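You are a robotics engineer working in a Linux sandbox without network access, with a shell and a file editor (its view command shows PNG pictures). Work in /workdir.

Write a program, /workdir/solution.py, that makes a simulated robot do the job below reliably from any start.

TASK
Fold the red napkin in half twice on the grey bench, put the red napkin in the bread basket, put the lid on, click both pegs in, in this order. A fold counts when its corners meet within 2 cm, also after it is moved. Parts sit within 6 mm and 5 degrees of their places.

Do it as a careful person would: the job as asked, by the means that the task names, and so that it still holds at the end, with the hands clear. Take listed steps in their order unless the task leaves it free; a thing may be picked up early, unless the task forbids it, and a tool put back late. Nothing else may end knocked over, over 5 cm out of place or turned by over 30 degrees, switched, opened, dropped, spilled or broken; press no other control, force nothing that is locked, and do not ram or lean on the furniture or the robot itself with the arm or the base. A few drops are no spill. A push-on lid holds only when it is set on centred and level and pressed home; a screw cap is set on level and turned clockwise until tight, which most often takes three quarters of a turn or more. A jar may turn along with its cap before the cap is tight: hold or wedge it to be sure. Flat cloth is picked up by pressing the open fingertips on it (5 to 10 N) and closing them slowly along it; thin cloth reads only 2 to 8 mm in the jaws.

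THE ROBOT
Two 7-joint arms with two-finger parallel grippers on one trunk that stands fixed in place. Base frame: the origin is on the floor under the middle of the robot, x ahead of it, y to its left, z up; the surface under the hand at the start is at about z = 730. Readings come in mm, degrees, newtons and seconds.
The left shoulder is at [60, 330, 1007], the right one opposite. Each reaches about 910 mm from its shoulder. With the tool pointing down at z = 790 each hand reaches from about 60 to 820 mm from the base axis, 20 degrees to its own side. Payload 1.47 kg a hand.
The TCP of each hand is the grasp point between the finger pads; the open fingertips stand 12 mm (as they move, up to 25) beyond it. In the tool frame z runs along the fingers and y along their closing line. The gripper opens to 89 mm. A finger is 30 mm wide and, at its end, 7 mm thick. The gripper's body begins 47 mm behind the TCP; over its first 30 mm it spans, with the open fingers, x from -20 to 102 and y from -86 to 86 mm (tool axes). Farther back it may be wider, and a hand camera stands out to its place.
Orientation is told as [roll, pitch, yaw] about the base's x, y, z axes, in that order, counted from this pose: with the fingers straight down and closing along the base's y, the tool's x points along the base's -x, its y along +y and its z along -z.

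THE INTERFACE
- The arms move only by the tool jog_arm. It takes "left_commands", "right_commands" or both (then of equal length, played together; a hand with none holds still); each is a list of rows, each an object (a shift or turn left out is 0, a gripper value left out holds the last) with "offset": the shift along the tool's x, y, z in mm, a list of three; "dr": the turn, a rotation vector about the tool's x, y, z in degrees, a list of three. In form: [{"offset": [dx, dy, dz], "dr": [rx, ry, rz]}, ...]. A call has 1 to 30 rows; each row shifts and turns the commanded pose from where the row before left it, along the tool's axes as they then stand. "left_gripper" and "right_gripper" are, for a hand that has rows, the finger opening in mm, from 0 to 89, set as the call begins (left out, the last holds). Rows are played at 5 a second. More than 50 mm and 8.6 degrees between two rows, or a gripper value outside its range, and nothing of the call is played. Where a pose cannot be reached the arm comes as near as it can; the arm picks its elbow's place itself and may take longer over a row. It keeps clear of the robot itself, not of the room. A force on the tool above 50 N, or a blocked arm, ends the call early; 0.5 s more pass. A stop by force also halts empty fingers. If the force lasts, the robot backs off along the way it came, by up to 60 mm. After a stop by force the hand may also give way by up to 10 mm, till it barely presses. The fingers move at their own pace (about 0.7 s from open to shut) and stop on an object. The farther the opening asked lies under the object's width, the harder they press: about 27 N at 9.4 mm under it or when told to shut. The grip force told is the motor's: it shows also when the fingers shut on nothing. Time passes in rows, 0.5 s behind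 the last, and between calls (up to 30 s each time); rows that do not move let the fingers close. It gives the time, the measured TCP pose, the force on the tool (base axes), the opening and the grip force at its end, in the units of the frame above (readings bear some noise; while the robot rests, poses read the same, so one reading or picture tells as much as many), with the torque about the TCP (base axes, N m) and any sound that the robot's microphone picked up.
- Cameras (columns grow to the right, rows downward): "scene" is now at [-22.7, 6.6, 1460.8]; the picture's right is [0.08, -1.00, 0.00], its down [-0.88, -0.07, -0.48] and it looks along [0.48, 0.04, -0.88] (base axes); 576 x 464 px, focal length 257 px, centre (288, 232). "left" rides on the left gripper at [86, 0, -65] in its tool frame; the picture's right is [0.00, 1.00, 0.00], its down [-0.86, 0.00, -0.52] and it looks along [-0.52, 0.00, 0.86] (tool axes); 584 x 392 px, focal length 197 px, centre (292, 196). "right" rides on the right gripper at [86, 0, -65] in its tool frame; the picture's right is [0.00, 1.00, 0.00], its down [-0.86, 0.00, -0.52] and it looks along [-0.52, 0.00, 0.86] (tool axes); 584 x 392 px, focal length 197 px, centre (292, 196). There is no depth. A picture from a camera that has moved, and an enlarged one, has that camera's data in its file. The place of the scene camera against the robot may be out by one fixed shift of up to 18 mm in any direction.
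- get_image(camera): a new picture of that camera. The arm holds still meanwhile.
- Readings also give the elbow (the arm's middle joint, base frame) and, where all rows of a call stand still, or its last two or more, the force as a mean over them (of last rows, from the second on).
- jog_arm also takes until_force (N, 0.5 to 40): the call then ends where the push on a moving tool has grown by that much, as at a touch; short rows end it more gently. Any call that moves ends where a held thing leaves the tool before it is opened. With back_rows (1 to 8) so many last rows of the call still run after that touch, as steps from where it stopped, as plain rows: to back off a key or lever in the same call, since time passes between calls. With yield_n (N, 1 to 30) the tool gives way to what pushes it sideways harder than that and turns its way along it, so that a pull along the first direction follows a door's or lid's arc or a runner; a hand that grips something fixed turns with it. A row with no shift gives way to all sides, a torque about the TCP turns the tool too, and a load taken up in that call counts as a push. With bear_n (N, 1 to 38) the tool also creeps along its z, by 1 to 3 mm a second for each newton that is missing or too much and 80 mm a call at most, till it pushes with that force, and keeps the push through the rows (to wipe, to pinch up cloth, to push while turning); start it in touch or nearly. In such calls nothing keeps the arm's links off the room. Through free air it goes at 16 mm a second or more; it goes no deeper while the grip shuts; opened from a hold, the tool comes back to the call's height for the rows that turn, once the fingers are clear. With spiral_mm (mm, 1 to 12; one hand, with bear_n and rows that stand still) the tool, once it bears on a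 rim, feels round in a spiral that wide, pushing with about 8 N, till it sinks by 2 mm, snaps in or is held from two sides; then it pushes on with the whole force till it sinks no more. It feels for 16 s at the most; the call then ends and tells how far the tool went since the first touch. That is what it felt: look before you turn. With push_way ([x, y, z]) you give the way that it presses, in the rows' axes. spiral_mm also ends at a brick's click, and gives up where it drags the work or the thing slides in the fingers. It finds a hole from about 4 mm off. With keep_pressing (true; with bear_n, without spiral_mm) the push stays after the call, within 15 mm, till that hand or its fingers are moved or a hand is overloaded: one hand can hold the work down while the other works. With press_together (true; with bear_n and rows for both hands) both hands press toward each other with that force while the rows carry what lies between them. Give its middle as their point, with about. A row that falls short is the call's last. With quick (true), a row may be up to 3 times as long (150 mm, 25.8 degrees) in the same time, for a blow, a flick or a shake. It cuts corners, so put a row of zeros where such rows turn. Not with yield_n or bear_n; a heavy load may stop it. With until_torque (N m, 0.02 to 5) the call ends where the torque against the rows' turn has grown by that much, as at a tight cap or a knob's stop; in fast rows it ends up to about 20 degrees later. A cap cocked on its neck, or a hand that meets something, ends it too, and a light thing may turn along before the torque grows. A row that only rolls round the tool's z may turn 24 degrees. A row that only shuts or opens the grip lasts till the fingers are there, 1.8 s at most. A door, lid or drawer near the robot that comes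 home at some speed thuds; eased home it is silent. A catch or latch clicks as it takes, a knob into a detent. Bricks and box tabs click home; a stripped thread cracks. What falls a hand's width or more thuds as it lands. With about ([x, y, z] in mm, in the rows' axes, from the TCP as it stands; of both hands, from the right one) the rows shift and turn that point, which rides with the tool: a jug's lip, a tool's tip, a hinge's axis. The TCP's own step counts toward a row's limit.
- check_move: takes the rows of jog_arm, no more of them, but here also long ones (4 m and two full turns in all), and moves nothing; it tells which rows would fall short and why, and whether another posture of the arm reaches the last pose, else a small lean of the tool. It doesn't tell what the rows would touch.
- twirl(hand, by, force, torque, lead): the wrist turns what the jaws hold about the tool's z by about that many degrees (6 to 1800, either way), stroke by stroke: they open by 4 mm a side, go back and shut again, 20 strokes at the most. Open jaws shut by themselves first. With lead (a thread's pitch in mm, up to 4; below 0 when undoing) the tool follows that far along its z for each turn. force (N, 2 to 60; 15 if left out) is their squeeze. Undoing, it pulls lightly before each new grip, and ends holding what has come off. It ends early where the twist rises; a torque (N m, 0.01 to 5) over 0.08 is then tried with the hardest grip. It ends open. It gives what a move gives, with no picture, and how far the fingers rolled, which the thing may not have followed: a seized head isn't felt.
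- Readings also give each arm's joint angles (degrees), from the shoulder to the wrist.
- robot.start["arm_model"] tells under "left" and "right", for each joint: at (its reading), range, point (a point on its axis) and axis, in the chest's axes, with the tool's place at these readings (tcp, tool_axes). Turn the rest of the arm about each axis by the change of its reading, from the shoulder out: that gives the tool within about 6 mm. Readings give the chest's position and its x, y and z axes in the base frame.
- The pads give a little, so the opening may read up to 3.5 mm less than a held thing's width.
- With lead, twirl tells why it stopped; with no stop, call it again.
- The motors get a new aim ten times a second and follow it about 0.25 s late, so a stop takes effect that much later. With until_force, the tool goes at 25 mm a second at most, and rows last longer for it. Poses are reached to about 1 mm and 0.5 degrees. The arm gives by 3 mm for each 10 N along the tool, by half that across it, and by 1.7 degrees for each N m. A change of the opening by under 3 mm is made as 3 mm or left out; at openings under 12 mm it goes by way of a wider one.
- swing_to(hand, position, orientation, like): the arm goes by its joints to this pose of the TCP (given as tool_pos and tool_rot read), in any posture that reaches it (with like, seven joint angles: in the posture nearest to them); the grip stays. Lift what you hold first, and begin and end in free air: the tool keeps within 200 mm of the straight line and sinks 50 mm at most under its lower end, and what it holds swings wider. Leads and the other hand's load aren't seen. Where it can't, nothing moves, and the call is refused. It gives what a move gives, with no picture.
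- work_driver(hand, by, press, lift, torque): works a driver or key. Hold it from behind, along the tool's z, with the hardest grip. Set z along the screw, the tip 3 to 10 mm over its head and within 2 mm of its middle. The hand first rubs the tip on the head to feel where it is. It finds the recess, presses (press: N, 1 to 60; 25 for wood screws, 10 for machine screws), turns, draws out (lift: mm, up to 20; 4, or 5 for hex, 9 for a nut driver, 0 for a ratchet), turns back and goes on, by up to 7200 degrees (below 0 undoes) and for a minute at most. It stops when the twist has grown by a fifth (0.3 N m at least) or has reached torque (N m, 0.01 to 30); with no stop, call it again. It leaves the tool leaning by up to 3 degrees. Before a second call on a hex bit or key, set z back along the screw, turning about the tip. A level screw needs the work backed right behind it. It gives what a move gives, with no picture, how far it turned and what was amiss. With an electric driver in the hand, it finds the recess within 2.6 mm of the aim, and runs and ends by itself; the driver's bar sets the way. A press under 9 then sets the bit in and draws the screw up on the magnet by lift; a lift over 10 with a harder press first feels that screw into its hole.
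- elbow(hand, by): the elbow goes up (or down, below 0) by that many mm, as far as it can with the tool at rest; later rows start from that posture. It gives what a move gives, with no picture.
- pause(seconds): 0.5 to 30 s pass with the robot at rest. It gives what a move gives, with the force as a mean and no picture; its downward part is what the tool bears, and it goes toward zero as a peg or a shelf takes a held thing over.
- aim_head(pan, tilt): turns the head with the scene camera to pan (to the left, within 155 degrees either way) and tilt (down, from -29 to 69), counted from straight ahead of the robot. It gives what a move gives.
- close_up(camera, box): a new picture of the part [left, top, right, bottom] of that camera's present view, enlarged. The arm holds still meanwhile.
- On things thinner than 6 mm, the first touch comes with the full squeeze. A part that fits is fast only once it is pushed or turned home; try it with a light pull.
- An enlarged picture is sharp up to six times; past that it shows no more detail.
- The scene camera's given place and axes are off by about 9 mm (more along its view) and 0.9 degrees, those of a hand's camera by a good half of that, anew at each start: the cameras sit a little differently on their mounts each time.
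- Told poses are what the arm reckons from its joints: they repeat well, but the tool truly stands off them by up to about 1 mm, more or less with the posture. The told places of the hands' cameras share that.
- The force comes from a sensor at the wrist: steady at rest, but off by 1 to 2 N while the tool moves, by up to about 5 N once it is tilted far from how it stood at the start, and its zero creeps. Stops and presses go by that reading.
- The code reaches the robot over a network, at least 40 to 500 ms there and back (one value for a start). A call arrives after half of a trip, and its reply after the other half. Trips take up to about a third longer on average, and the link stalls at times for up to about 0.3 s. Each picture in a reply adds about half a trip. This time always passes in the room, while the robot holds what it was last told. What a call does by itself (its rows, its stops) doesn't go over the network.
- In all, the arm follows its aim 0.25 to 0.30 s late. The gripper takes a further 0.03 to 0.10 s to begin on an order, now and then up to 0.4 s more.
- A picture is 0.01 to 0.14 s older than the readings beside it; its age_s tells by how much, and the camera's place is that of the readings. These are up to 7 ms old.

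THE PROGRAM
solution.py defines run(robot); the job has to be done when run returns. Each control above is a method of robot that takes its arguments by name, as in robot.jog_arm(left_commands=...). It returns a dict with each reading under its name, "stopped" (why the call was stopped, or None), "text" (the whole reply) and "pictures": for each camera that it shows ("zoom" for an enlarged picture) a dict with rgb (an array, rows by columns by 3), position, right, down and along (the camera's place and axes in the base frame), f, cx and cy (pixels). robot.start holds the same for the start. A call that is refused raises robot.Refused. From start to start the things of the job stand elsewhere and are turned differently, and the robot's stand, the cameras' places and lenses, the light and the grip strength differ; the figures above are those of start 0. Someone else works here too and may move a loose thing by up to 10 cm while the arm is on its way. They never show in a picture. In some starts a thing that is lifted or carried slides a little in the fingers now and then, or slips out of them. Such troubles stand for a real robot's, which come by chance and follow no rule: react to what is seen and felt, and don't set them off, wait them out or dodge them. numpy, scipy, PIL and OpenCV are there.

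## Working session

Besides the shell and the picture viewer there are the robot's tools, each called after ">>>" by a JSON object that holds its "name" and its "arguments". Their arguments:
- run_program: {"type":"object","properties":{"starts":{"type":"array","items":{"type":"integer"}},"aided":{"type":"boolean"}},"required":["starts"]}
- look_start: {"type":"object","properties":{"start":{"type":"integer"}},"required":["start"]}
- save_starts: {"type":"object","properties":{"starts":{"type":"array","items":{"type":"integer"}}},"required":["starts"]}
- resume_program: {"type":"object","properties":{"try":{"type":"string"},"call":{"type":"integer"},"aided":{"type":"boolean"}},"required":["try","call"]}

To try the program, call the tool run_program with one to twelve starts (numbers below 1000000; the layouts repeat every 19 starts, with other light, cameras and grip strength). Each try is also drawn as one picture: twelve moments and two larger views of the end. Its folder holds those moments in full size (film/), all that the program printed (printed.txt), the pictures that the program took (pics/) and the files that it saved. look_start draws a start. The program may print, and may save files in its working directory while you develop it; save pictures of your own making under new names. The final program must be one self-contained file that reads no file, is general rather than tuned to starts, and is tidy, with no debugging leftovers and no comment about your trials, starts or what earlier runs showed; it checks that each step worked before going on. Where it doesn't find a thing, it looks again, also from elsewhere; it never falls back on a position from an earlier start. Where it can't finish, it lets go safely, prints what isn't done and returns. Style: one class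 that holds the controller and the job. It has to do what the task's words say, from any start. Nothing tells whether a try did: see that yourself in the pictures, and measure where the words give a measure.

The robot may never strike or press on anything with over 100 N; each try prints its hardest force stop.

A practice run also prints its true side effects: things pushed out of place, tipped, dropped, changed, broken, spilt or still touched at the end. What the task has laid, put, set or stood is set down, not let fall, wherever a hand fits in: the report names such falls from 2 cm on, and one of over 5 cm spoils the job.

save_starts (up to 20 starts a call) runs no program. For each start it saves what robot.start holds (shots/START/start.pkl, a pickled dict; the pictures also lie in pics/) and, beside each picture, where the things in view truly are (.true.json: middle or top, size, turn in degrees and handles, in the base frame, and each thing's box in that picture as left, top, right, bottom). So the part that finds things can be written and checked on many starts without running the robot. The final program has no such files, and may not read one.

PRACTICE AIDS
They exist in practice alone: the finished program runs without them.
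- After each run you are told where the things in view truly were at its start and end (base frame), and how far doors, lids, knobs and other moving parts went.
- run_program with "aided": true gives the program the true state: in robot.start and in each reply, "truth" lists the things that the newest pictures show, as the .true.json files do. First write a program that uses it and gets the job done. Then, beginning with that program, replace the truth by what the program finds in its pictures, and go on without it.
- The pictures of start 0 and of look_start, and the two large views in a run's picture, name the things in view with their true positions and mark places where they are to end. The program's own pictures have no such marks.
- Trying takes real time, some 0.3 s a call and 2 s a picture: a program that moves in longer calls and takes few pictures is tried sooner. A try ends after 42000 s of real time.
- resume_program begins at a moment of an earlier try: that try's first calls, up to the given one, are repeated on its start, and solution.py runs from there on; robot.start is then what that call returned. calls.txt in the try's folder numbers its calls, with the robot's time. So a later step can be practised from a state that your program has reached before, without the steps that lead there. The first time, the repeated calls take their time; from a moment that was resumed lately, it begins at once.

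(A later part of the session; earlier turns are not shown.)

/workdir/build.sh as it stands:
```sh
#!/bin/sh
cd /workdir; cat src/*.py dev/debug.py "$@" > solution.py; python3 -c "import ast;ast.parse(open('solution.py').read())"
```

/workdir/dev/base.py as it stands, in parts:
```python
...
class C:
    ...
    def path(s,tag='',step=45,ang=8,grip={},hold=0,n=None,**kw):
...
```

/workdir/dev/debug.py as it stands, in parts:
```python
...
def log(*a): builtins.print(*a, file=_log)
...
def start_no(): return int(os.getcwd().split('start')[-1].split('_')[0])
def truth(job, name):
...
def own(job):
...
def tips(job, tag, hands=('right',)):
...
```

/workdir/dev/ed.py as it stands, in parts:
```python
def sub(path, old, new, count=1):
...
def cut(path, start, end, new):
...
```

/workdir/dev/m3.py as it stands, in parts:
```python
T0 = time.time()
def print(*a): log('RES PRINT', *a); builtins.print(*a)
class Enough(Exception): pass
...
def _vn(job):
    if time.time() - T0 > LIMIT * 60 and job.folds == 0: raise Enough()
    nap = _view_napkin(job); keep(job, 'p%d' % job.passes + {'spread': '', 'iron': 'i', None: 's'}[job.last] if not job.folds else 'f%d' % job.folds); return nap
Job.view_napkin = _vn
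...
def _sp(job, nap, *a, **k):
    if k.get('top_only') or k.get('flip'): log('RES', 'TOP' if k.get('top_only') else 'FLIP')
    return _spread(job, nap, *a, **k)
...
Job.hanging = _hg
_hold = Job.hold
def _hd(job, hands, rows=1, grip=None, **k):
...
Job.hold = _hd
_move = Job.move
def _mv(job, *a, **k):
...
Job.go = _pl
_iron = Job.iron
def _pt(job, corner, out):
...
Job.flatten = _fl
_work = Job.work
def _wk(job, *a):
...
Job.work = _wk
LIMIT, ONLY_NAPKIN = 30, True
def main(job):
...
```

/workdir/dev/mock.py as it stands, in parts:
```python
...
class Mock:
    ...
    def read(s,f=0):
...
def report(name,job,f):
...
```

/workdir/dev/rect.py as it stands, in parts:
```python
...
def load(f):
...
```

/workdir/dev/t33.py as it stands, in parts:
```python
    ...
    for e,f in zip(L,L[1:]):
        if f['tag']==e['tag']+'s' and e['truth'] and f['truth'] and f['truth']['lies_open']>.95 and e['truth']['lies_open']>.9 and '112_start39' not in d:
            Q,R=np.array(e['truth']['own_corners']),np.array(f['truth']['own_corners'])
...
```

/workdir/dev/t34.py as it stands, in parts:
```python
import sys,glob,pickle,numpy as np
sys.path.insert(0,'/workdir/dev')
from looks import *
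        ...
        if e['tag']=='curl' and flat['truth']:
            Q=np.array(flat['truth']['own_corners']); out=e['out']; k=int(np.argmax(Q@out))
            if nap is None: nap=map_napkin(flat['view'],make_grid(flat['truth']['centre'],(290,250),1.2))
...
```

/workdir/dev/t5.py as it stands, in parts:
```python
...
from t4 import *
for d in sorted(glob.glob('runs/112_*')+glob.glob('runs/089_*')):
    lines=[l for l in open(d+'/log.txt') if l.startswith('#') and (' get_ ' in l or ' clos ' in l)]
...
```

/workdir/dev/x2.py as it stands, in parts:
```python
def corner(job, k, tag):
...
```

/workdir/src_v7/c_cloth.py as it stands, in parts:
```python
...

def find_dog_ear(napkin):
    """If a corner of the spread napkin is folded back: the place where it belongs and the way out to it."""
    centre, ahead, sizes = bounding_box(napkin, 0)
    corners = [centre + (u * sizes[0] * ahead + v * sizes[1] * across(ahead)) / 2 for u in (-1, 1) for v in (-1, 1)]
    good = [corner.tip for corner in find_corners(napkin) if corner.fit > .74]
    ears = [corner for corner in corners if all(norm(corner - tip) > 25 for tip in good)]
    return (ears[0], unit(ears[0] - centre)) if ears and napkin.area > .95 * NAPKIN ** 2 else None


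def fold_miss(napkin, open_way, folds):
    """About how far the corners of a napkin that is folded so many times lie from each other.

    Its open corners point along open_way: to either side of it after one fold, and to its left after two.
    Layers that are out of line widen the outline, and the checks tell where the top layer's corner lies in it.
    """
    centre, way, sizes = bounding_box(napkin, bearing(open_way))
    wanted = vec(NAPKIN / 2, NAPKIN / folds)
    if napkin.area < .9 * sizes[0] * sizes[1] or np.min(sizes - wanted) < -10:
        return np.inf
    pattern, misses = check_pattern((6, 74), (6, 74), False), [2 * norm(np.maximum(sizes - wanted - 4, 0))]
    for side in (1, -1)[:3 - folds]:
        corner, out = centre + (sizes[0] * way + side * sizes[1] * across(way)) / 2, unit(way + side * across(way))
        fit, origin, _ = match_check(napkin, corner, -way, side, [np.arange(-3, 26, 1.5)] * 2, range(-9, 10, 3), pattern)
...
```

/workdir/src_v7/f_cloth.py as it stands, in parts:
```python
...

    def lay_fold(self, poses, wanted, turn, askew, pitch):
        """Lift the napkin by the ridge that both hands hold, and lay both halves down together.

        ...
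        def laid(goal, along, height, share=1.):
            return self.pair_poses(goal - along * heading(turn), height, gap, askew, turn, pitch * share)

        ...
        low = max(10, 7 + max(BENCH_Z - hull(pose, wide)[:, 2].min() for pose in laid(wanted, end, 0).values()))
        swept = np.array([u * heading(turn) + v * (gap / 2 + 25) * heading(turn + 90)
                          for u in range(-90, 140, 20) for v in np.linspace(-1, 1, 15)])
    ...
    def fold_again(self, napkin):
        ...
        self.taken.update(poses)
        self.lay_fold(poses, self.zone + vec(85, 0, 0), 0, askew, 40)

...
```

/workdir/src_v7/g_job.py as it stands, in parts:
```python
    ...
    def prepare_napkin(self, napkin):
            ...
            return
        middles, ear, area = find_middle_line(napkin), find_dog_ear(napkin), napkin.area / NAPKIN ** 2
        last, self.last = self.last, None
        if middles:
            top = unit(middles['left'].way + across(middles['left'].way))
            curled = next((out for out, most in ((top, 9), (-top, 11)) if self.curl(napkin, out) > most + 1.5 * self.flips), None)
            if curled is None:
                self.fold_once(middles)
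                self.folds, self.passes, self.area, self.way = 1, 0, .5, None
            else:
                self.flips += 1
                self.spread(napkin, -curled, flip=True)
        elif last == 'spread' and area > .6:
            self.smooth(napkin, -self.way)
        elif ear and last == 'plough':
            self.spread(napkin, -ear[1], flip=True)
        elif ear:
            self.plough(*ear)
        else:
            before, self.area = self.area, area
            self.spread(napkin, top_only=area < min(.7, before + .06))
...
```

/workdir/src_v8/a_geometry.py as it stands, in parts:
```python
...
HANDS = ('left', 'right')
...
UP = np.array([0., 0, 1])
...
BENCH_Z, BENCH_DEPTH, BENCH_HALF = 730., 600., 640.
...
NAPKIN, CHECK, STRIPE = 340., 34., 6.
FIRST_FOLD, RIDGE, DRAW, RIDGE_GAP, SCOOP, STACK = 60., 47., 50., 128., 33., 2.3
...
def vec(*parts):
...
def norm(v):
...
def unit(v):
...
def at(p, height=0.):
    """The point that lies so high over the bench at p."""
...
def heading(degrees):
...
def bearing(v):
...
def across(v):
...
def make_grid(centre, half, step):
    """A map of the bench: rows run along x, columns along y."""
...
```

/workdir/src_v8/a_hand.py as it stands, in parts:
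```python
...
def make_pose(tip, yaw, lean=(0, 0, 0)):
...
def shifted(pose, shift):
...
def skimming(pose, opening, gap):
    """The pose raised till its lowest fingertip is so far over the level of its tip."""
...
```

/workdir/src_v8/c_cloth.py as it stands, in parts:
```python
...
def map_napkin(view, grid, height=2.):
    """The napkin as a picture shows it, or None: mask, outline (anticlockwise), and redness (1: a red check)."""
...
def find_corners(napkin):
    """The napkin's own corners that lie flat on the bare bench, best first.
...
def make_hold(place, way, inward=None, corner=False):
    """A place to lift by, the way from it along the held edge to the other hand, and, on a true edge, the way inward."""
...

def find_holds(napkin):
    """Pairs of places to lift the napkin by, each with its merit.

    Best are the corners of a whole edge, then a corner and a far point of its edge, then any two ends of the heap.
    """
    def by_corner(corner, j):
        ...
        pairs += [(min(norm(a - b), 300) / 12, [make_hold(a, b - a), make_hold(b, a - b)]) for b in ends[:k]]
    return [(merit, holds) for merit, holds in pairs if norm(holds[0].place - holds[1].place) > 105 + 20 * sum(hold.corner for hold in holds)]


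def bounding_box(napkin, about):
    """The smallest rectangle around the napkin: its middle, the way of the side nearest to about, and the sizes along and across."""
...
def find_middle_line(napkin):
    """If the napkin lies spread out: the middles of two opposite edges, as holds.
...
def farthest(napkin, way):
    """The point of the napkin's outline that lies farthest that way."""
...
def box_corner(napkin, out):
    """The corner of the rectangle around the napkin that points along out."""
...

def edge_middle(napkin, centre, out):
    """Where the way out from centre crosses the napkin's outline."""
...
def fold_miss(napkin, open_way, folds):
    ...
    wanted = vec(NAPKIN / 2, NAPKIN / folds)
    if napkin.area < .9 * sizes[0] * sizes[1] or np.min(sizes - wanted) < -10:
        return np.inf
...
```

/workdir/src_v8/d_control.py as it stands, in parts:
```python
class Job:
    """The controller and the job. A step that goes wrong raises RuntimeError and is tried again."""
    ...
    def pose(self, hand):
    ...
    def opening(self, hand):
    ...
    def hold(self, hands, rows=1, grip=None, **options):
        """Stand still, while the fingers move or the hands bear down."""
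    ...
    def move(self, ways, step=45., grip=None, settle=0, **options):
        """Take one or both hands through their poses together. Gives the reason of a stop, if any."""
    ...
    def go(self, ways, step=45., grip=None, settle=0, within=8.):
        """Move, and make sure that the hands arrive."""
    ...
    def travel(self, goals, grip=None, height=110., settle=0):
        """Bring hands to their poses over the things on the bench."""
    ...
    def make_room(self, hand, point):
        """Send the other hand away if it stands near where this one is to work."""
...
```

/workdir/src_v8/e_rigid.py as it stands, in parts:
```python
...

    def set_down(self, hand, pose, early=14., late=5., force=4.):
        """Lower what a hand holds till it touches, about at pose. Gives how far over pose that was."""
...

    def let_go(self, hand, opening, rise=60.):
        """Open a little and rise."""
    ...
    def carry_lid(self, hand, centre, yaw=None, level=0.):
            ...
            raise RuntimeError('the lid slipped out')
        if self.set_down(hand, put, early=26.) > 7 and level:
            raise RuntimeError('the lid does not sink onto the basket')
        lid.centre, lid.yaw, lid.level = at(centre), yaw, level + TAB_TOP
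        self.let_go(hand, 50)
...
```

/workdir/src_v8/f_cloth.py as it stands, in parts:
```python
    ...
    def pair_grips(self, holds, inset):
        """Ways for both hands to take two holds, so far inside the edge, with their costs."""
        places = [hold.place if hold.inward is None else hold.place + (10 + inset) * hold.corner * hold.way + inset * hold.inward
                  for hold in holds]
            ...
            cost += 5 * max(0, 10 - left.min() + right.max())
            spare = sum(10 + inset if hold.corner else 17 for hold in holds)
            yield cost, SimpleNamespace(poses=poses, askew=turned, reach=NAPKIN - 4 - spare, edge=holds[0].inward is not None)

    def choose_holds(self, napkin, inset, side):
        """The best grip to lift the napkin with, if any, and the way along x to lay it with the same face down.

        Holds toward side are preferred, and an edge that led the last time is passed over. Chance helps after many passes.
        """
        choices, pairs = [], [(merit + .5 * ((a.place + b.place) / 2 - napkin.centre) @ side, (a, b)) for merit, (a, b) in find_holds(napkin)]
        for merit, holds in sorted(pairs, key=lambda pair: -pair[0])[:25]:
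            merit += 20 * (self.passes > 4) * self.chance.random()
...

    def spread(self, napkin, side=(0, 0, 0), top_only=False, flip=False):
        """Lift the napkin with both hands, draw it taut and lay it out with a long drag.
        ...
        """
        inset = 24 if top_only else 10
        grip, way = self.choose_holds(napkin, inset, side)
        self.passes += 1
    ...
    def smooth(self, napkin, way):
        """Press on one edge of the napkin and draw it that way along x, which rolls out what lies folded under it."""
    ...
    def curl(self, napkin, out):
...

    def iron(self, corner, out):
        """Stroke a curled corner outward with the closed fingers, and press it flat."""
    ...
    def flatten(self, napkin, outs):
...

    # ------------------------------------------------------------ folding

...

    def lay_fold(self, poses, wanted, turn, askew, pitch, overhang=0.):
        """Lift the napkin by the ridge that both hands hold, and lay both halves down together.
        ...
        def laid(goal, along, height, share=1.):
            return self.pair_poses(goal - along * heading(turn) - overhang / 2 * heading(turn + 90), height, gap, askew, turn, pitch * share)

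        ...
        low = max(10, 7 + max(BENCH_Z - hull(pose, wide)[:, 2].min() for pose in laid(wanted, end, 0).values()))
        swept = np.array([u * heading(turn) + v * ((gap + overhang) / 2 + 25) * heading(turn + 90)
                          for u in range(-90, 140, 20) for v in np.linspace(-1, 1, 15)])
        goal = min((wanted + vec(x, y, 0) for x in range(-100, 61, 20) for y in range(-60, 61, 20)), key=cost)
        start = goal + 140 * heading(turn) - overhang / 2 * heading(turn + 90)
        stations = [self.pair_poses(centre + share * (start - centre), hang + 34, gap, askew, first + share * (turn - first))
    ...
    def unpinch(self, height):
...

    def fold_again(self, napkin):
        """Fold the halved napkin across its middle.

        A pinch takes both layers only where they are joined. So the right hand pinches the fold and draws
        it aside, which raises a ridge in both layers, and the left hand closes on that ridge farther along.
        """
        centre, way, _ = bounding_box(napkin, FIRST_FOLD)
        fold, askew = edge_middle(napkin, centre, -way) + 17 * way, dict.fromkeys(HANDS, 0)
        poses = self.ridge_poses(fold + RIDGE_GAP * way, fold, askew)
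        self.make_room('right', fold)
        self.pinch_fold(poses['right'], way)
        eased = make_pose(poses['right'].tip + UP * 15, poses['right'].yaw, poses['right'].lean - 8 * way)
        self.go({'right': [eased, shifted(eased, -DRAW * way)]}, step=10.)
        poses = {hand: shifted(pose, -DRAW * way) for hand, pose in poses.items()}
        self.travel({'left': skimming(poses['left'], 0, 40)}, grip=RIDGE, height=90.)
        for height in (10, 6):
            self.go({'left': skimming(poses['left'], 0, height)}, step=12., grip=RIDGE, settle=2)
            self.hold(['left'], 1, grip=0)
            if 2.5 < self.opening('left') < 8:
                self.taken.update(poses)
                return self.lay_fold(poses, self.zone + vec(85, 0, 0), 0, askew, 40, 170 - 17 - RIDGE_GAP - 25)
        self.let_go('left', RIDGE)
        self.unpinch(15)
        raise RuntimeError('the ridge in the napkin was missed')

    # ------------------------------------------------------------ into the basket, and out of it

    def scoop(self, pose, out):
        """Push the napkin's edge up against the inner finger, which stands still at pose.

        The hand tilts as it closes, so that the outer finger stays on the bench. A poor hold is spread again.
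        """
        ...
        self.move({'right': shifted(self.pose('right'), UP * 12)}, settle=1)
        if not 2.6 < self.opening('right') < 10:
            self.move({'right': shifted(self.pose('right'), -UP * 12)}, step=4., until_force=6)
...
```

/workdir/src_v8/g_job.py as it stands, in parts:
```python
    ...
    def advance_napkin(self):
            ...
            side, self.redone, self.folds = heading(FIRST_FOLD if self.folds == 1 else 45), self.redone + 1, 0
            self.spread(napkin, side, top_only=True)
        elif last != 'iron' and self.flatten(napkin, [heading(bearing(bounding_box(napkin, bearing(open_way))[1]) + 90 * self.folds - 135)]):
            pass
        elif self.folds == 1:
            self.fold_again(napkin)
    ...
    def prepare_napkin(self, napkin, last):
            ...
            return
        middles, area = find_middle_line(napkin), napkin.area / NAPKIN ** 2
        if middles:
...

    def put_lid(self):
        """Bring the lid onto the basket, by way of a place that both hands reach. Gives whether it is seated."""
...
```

```bash
cd /workdir; cat dev/ed.py; python3 - <<'E'
import sys; sys.path.insert(0,'/workdir/dev')
from ed import *
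cut(F,"    def iron(self, corner, out):","    # ------------------------------------------------------------ folding","")
sub(J,"""        elif last != 'iron' and self.flatten(napkin, [heading(bearing(bounding_box(napkin, bearing(open_way))[1]) + 90 * self.folds - 135)]):
            pass
""","")
cut(J,"        middles, area = find_middle_line(napkin), napkin.area / NAPKIN ** 2","    def put_lid(self):",
"""        middles, ear, area = find_middle_line(napkin), find_dog_ear(napkin), napkin.area / NAPKIN ** 2
        if middles:
            top = unit(middles['left'].way + across(middles['left'].way))
            curled = next((out for out, most in ((top, 7.5), (-top, 12)) if self.curl(napkin, out) > most + 1.5 * self.flips), None)
            if curled is None:
                self.fold_once(middles)
                self.folds, self.passes, self.area, self.way = 1, 0, .5, None
            else:
                self.flips += 1
                self.spread(napkin, corner_holds(napkin, curled), flip=True)
        elif last == 'spread' and area > .6:
            self.smooth(napkin, -self.way)
        elif ear is not None:
            self.spread(napkin, corner_holds(napkin, ear), flip=self.curl(napkin, ear) > 9 or self.passes > 5 and self.chance.random() < .4)
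        else:
            before, self.area = self.area, area
            self.spread(napkin, find_holds(napkin), top_only=area < min(.7, before + .06))

""")
sub(J,"self.spread(napkin, side, top_only=True)","self.spread(napkin, find_holds(napkin, side), top_only=True)")
sub(C,"""def find_holds(napkin):
    \"\"\"Pairs of places to lift the napkin by, each with its merit.

    Best are the corners of a whole edge, then a corner and a far point of its edge, then any two ends of the heap.
""","""def find_holds(napkin, side=(0, 0, 0)):
    \"\"\"Pairs of places to lift the napkin by, each with its merit.

    Best are the corners of a whole edge, then a corner and a far point of its edge, then any two ends of the heap.
    Places toward side are preferred.
""")
sub(C,"""    return [(merit, holds) for merit, holds in pairs if norm(holds[0].place - holds[1].place) > 105 + 20 * sum(hold.corner for hold in holds)]
""","""    return [(merit + ((a.place + b.place) / 2 - napkin.centre) @ side / 2, (a, b)) for merit, (a, b) in pairs
            if norm(a.place - b.place) > 105 + 20 * (a.corner + b.corner)]
""")
sub(C,"def edge_middle(",'''def find_dog_ear(napkin):
    """If the napkin lies spread out but for a corner that is folded back: the way out to that corner."""
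    _, ahead, sizes = bounding_box(napkin, 0)
    if napkin.area < .95 * NAPKIN ** 2 or max(sizes) > NAPKIN + 25:
        return None
    good = [corner.tip for corner in find_corners(napkin) if corner.fit > .74]
    outs = [heading(bearing(ahead) + turn) for turn in (45, 135, 225, 315)]
    ears = [out for out in outs if all(norm(box_corner(napkin, out) - tip) > 25 for tip in good)]
    return max(ears, key=lambda out: (box_corner(napkin, out) - farthest(napkin, out)) @ out, default=None)


def corner_holds(napkin, out):
    """Both ways to lift the spread napkin by the corner that points along out and one next to it."""
    tip, pairs = box_corner(napkin, out), []
    for turn in (90, -90):
        other = box_corner(napkin, heading(bearing(out) + turn))
        inward = unit(napkin.centre - (tip + other) / 2)
        pairs.append((0, (make_hold(tip, other - tip, inward, True), make_hold(other, tip - other, inward, True))))
    return pairs


def edge_middle(''')
sub(F,"""    def choose_holds(self, napkin, inset, side):
        \"\"\"The best grip to lift the napkin with, if any, and the way along x to lay it with the same face down.

        Holds toward side are preferred, and an edge that led the last time is passed over. Chance helps after many passes.
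        \"\"\"
        choices, pairs = [], [(merit + .5 * ((a.place + b.place) / 2 - napkin.centre) @ side, (a, b)) for merit, (a, b) in find_holds(napkin)]
""","""    def choose_holds(self, napkin, pairs, inset):
        \"\"\"The best grip on a pair of holds, if any, and the way along x to lay the napkin with the same face down.

        An edge that led the last time is passed over. Chance helps after many passes.
        \"\"\"
        choices = []
""")
sub(F,"def spread(self, napkin, side=(0, 0, 0), top_only=False, flip=False):","def spread(self, napkin, pairs, top_only=False, flip=False):")
sub(F,"""        inset = 24 if top_only else 10
        grip, way = self.choose_holds(napkin, inset, side)""","""        inset = 38 if top_only else 10
        grip, way = self.choose_holds(napkin, pairs, inset)""")
sub(F,"hold.place + (10 + inset) * hold.corner * hold.way + inset * hold.inward","hold.place + min(10 + inset, 30) * hold.corner * hold.way + inset * hold.inward")
sub(F,"spare = sum(10 + inset if hold.corner else 17 for hold in holds)","spare = sum(min(10 + inset, 30) if hold.corner else 17 for hold in holds)")
sub(F,"if not 2.6 < self.opening('right') < 10:","if not 2.2 < self.opening('right') < 15:")
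sub(C,"if napkin.area < .9 * sizes[0] * sizes[1]","if napkin.area < .86 * sizes[0] * sizes[1]")
sub(F,"def lay_fold(self, poses, wanted, turn, askew, pitch, overhang=0.):","def lay_fold(self, poses, wanted, turn, askew, pitch):")
sub(F,"goal - along * heading(turn) - overhang / 2 * heading(turn + 90), height","goal - along * heading(turn), height")
sub(F,"((gap + overhang) / 2 + 25)","(gap / 2 + 25)")
sub(F,"start = goal + 140 * heading(turn) - overhang / 2 * heading(turn + 90)","start = goal + 140 * heading(turn)")
sub(F,"askew, 40, 170 - 17 - RIDGE_GAP - 25)","askew, 40)")
sub(E,"""        if self.set_down(hand, put, early=26.) > 7 and level:
            raise RuntimeError('the lid does not sink onto the basket')
""","""        self.travel({hand: shifted(put, UP * 26)}, height=put.tip[2] + 26 - BENCH_Z)
        for force in (4, 6, 8):
            self.move({hand: shifted(put, -UP * 5)}, step=4., until_force=force)
            if self.pose(hand).tip[2] < put.tip[2] + 7 or not level:
                break
        else:
            raise RuntimeError('the lid does not sink onto the basket')
""")
cut(E,"    def set_down(","    def let_go(","")
E
grep -n "set_down" src/*.py; diff <(sed -n '/def fold_again/,/def scoop/p' src_v6/f_cloth.py) <(sed -n '/def fold_again/,/def scoop/p' src/f_cloth.py)
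```

```text
def sub(path, old, new, count=1):
    s = open(path).read(); assert s.count(old) >= 1, (path, old[:60]); open(path, 'w').write(s.replace(old, new, count))
def cut(path, start, end, new):
    s = open(path).read(); i = s.index(start); j = s.index(end, i) if end else len(s); open(path, 'w').write(s[:i] + new + s[j:])
G, H, B, C, D, E, F, J = ['/workdir/src/' + n + '.py' for n in 'a_geometry a_hand b_things c_cloth d_control e_rigid f_cloth g_job'.split()]
5c5
<         it aside, which raises a ridge in both layers, and the left hand closes on the open end of that ridge.
---
>         it aside, which raises a ridge in both layers, and the left hand closes on that ridge farther along.
8,12c8,10
<         u, v = (napkin.outline - centre[:2]) @ way[:2], (napkin.outline - centre[:2]) @ across(way)[:2]
<         fold, rim = (np.median(u[(abs(v) < 40) & (side * u > 0)]) for side in (-1, 1))
<         askew = dict.fromkeys(HANDS, 0)
<         poses = self.ridge_poses(centre + (rim - 25) * way, centre + (fold + 17) * way, askew)
<         self.make_room('right', poses['right'].tip)
---
>         fold, askew = edge_middle(napkin, centre, -way) + 17 * way, dict.fromkeys(HANDS, 0)
>         poses = self.ridge_poses(fold + RIDGE_GAP * way, fold, askew)
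>         self.make_room('right', fold)
18,23c16,24
<         self.go({'left': skimming(poses['left'], 0, 10)}, step=12., settle=1)
<         self.hold(['left'], 1, grip=0)
<         self.taken.update(poses)
<         if not 3. < self.opening('left') < 8:
<             raise RuntimeError('the ridge in the napkin was missed')
<         self.lay_fold(poses, self.zone + vec(85, 0, 0), 0, askew, 40)
---
>         for height in (10, 6):
>             self.go({'left': skimming(poses['left'], 0, height)}, step=12., grip=RIDGE, settle=2)
>             self.hold(['left'], 1, grip=0)
>             if 2.5 < self.opening('left') < 8:
>                 self.taken.update(poses)
>                 return self.lay_fold(poses, self.zone + vec(85, 0, 0), 0, askew, 40)
>         self.let_go('left', RIDGE)
>         self.unpinch(15)
>         raise RuntimeError('the ridge in the napkin was missed')
```

```bash
cd /workdir; python3 - <<'E'
s=open('dev/m3.py').read()
i=s.index('_iron = Job.iron'); j=s.index('_work = Job.work'); s=s[:i]+s[j:]
s=s.replace("{'spread': '', 'iron': 'i', None: 's'}","{'spread': '', None: 's'}")
s=s.replace("    if time.time() - T0 > LIMIT * 60 and job.folds == 0: raise Enough()","    if time.time() - T0 > (LIMIT + 10 * (job.folds > 0)) * 60: raise Enough()")
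s=s.replace("""    if k.get('top_only') or k.get('flip'): log('RES', 'TOP' if k.get('top_only') else 'FLIP')""","""    if k.get('top_only') or 'flip' in k: log('RES', 'TOP' if k.get('top_only') else 'FLIP' if k['flip'] else 'EAR')""")
i=s.index('_hold = Job.hold'); j=s.index('_move = Job.move'); s=s[:i]+s[j:]
s=s[:s.index('LIMIT, ONLY_NAPKIN')]
s+='''
def slack(job, tag, origin, way):
    Q = own(job) - origin; u, v = Q @ way, Q @ across(way)
    pick = lambda limp, side: next((k for k in range(4) if k % 2 == limp and v[k] * side > 0), 0)
    T, B = (pick(0, 1), pick(1, -1)), (pick(1, 1), pick(0, -1))
    log('RES ===', tag, 'T', int(340 - v[T[0]] + v[T[1]]), int((v[T[0]] + v[T[1]]) / 2), 'B', int(340 - v[B[0]] + v[B[1]]), int((v[B[0]] + v[B[1]]) / 2),
        'top', truth(job, 'red napkin')[0]['top_z'] - 730, 'u', u[list(T + B)].astype(int).tolist())
'''
open('dev/mb.py','w').write(s)
open('dev/m4.py','w').write('''
def fold_again(self, napkin):
    n = start_no(); final, (lift, ease) = (22, 34, 46)[n % 3], ((15, 8), (5, 0))[n // 3 % 2]; log('RES === draw', final, 'lift', lift)
    centre, way, _ = bounding_box(napkin, FIRST_FOLD)
    fold, askew = edge_middle(napkin, centre, -way) + 17 * way, dict.fromkeys(HANDS, 0)
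    poses = self.ridge_poses(fold + RIDGE_GAP * way, fold, askew)
    self.make_room('right', fold); slack(self, 'flat', fold, way)
    self.pinch_fold(poses['right'], way)
    eased = make_pose(poses['right'].tip + UP * lift, poses['right'].yaw, poses['right'].lean - ease * way)
    self.go({'right': eased}, step=10.)
    over = skimming(poses['left'], 0, 50)
    self.travel({'left': over}, grip=56, height=90.); slack(self, 'd0', fold, way)
    for draw in (22, 34, 46):
        if draw <= final:
            self.go({'right': shifted(eased, -draw * way), 'left': shifted(over, -draw * way)}, step=10., settle=1); slack(self, 'd%d' % draw, fold, way)
            tips(self, 'd%d' % draw, ['left'])
    poses = {hand: shifted(pose, -final * way) for hand, pose in poses.items()}
    self.go({'left': skimming(poses['left'], 0, 6 + final / 15)}, step=12., grip=56, settle=2); tips(self, 'open', ['left'])
    self.hold(['left'], 1, grip=0); tips(self, 'ridge', ['left']); log('RES === ridge', self.opening('right'), self.opening('left')); slack(self, 'shut', fold, way)
    if 2.5 < self.opening('left') < 15:
        self.taken.update(poses)
        return self.lay_fold(poses, self.zone + vec(85, 0, 0), 0, askew, 40)
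    self.let_go('left', RIDGE)
    self.unpinch(lift)
    raise RuntimeError('the ridge in the napkin was missed')
Job.fold_again = fold_again
LIMIT, ONLY_NAPKIN = 30, True
def main(job):
    global JOB
    JOB = job; job.run()
''')
E
./build.sh dev/mb.py dev/m4.py; cat dev/mock.py | head -60; cat dev/t11.py
```

```text
import sys; sys.path.insert(0,'/workdir/dev')
from looks import *
import re
exec(''.join(open(f).read() for f in sorted(glob.glob('/workdir/src/[d-g]_*.py'))))
class Mock:
    class Refused(Exception): pass
    def __init__(s):
        s.P={h:vec(400,SIDE[h]*440,1035) for h in HANDS}; s.R={h:tool_axes(180+SIDE[h]*90) for h in HANDS}; s.o={h:50. for h in HANDS}; s.yaw={h:180+SIDE[h]*90. for h in HANDS}
        s.worst=-999; s.low=999; s.roll=0; s.rows=0; s.start=s.read(); s.trace=[]
    def read(s,f=0):
        o=dict(stopped=None,text='')
        for h in HANDS:
            tip=s.P[h]+TIP*s.R[h][:,2]; mid=bearing(outward(h,tip))+180
            o.update({h+'_tool_pos':s.P[h].tolist(),h+'_tool_rot':Rotation.from_matrix(s.R[h]@TOOL_DOWN).as_euler('xyz',degrees=True).tolist(),h+'_opening':s.o[h],h+'_finger_force':27.*(s.o[h]<6),h+'_ft_force':[0,0,f],h+'_joint angles':[0,0,0,100,0,50,SIDE[h]*(s.yaw[h]-mid)]})
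        return o
    def jog_arm(s,**k):
        for h in HANDS:
            if h+'_gripper' in k: s.o[h]=max(k[h+'_gripper'],3.6)
            for r in k.get(h+'_commands',[]):
                assert norm(r['offset'])<=50 and norm(r.get('dr',[0]))<=8.6,r
                s.P[h]=s.P[h]+s.R[h]@r['offset']; s.R[h]=s.R[h]@spin(r.get('dr',[0,0,0]))
                y,l=yaw_and_lean(s.R[h]); s.yaw[h]+=wrap(y-s.yaw[h]); p=make_pose(s.P[h]+TIP*s.R[h][:,2],s.yaw[h],l); s.rows+=1; s.trace.append((h,p))
                s.worst=max(s.worst,overreach(h,p)); s.roll=max(s.roll,abs(s.yaw[h]-bearing(outward(h,p.tip))-180))
        return s.read(k.get('bear_n',0))
def cases(tag,runs):
    for run in runs:
      for d in sorted(glob.glob(f'runs/{run}_*')):
        S={int(re.findall(r'(\d+)\.pkl',f)[0]):f for f in glob.glob(d+'/state_[fhq]*.pkl')}
        for e in load(d):
            if e['call'] in S and e['truth'] and e['tag'].startswith(tag):
                job=Job(Mock()); vars(job).update(pickle.load(open(S[e['call']],'rb'))); job.taken={}
                yield d[5:],job,map_napkin(e['view'],make_grid(at(e['truth']['centre']),(290,250),1.2)); break
def report(name,job,f):
    try: f(); r='ok'
    except RuntimeError as e: r=str(e)
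    m=job.robot; room=min(job.clearance(q[q[:,2]<BENCH_Z+54],[job.basket]).min() for q in (hull(p,40) for h,p in m.trace) if (q[:,2]<BENCH_Z+54).any())
    print(name,r,'rows',m.rows,'over %d roll %d lean %d room %d'%(m.worst,m.roll,max(norm(p.lean) for h,p in m.trace),room))
import sys; sys.path.insert(0,'/workdir/dev')
import mock; from mock import *
for n,job,nap in cases('quarter',('112','116')): report('put '+n,job,lambda:job.put_napkin(nap))
for gap in (128.,85.):
    mock.RIDGE_GAP=gap
    for n,job,nap in cases('half',('112','116')): report('fold %d '%gap+n,job,lambda:job.fold_again(nap))
for n,job,nap in cases('p',('112','116')):
    m=find_middle_line(nap)
    if not m: continue
    top = unit(m['left'].way + across(m['left'].way))
    report('iron '+n,job,lambda:[job.iron(box_corner(nap,o),o) for o in (top,-top)])
```

```bash
cd /workdir; cat > dev/t35.py <<'E'
import sys; sys.path.insert(0,'/workdir/dev')
import mock; from mock import *
def ear(Q,k):
    a,b=Q[0],Q[2]; m=(a+b)/2; d=unit(b-a); n=across(d); n=n*np.sign((Q[k]-m)@n)
    return int(round(240.4-(Q[k]-m)@n)), int(Q[k][2]-730)
for d in sorted(glob.glob('runs/112_*')+glob.glob('runs/117_*')):
    S=glob.glob(d+'/state_[fhq]*.pkl')
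    for e in load(d):
        if e['tag'][0]=='p' and e['tag'][-1]=='s' and e['truth'] and e['truth']['lies_open']>.9:
            nap=map_napkin(e['view'],make_grid(at(e['truth']['centre']),(290,250),1.2)); Q=np.array(e['truth']['own_corners'])
            if find_middle_line(nap): continue
            out=find_dog_ear(nap); k=None if out is None else int(np.argmax(Q@out))
            print(d[5:],e['tag'],'area %.2f'%(nap.area/340**2),ear(Q,1),ear(Q,3),'ear',k,end=' ')
            if out is not None and S:
                job=Job(Mock()); vars(job).update(pickle.load(open(S[0],'rb'))); job.taken={}
                report('',job,lambda:job.spread(nap,corner_holds(nap,out),flip=True))
            else: print()
E
python3 dev/t35.py 2>&1 | tail -50
```

```text
112_start39 p3s area 1.02 (32, 14) (-1, 6) ear 1  ok rows 136 over -59 roll 130 lean 0 room 70
112_start39 p4s area 1.01 (34, 15) (9, 10) ear 1  ok rows 138 over -59 roll 130 lean 0 room 71
112_start39 p5s area 1.02 (33, 14) (9, 9) ear 1  ok rows 136 over -59 roll 130 lean 0 room 39
112_start39 p6s area 1.02 (35, 16) (9, 11) ear 1  ok rows 136 over -59 roll 130 lean 0 room 71
112_start39 p7s area 1.01 (32, 15) (12, 11) ear 1  ok rows 136 over -59 roll 130 lean 0 room 40
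112_start39 p8s area 1.02 (35, 15) (8, 11) ear 1  ok rows 138 over -59 roll 130 lean 0 room 70
112_start39 p9s area 1.02 (32, 15) (10, 10) ear 1  ok rows 136 over -59 roll 130 lean 0 room 41
112_start39 p10s area 1.02 (35, 16) (12, 11) ear 1  ok rows 138 over -59 roll 130 lean 0 room 70
112_start39 p11s area 1.01 (29, 15) (14, 10) ear 1  ok rows 136 over -59 roll 130 lean 0 room 39
112_start39 p12s area 1.02 (32, 16) (11, 11) ear 1  ok rows 138 over -59 roll 130 lean 0 room 70
112_start39 p13s area 1.01 (31, 15) (14, 10) ear 1  ok rows 136 over -59 roll 130 lean 0 room 42
112_start39 p14s area 1.02 (33, 16) (12, 11) ear 1  ok rows 138 over -59 roll 130 lean 0 room 70
112_start40 p4s area 1.01 (6, 1) (36, 1) ear 3  ok rows 136 over -33 roll 127 lean 0 room 15
112_start40 p5s area 1.02 (0, 1) (36, 1) ear 3  ok rows 138 over -31 roll 126 lean 0 room 22
112_start40 p6s area 1.02 (-1, 1) (37, 1) ear 3  ok rows 136 over -32 roll 127 lean 0 room 14
112_start40 p7s area 1.02 (13, 1) (36, 1) ear 3  ok rows 136 over -30 roll 126 lean 0 room 23
112_start40 p8s area 1.01 (10, 1) (31, 1) ear 3  ok rows 136 over -34 roll 127 lean 0 room 14
112_start41 p2s area 1.00 (22, 15) (9, 10) ear None 
112_start41 p3s area 1.01 (10, 1) (10, 14) ear 1  ok rows 134 over -75 roll 126 lean 0 room 50
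112_start48 p7s area 0.99 (12, 1) (57, 1) ear 3  ok rows 120 over -1 roll 129 lean 9 room 95
112_start50 p3s area 1.02 (-2, 1) (8, 1) ear 3  ok rows 120 over -2 roll 135 lean 11 room 32
117_start41 p3s area 0.97 (66, 1) (-3, 6) ear 1  ok rows 118 over -1 roll 136 lean 9 room 61
117_start42 p3s area 1.02 (1, 5) (25, 1) ear 3 
117_start42 p4s area 1.01 (-3, 3) (29, 1) ear 3 
117_start42 p5s area 1.02 (0, 1) (24, 1) ear 3 
117_start49 p3s area 0.97 (37, 24) (19, 5) ear 1  ok rows 140 over 0 roll 123 lean 2 room 35
117_start49 p4s area 1.01 (25, 24) (0, 1) ear 1  ok rows 120 over 0 roll 123 lean 20 room 32
117_start50 p3s area 1.01 (2, 1) (34, 24) ear 3 
117_start50 p4s area 1.02 (7, 1) (27, 25) ear 3 
117_start50 p5s area 1.02 (2, 4) (14, 21) ear 3 
```

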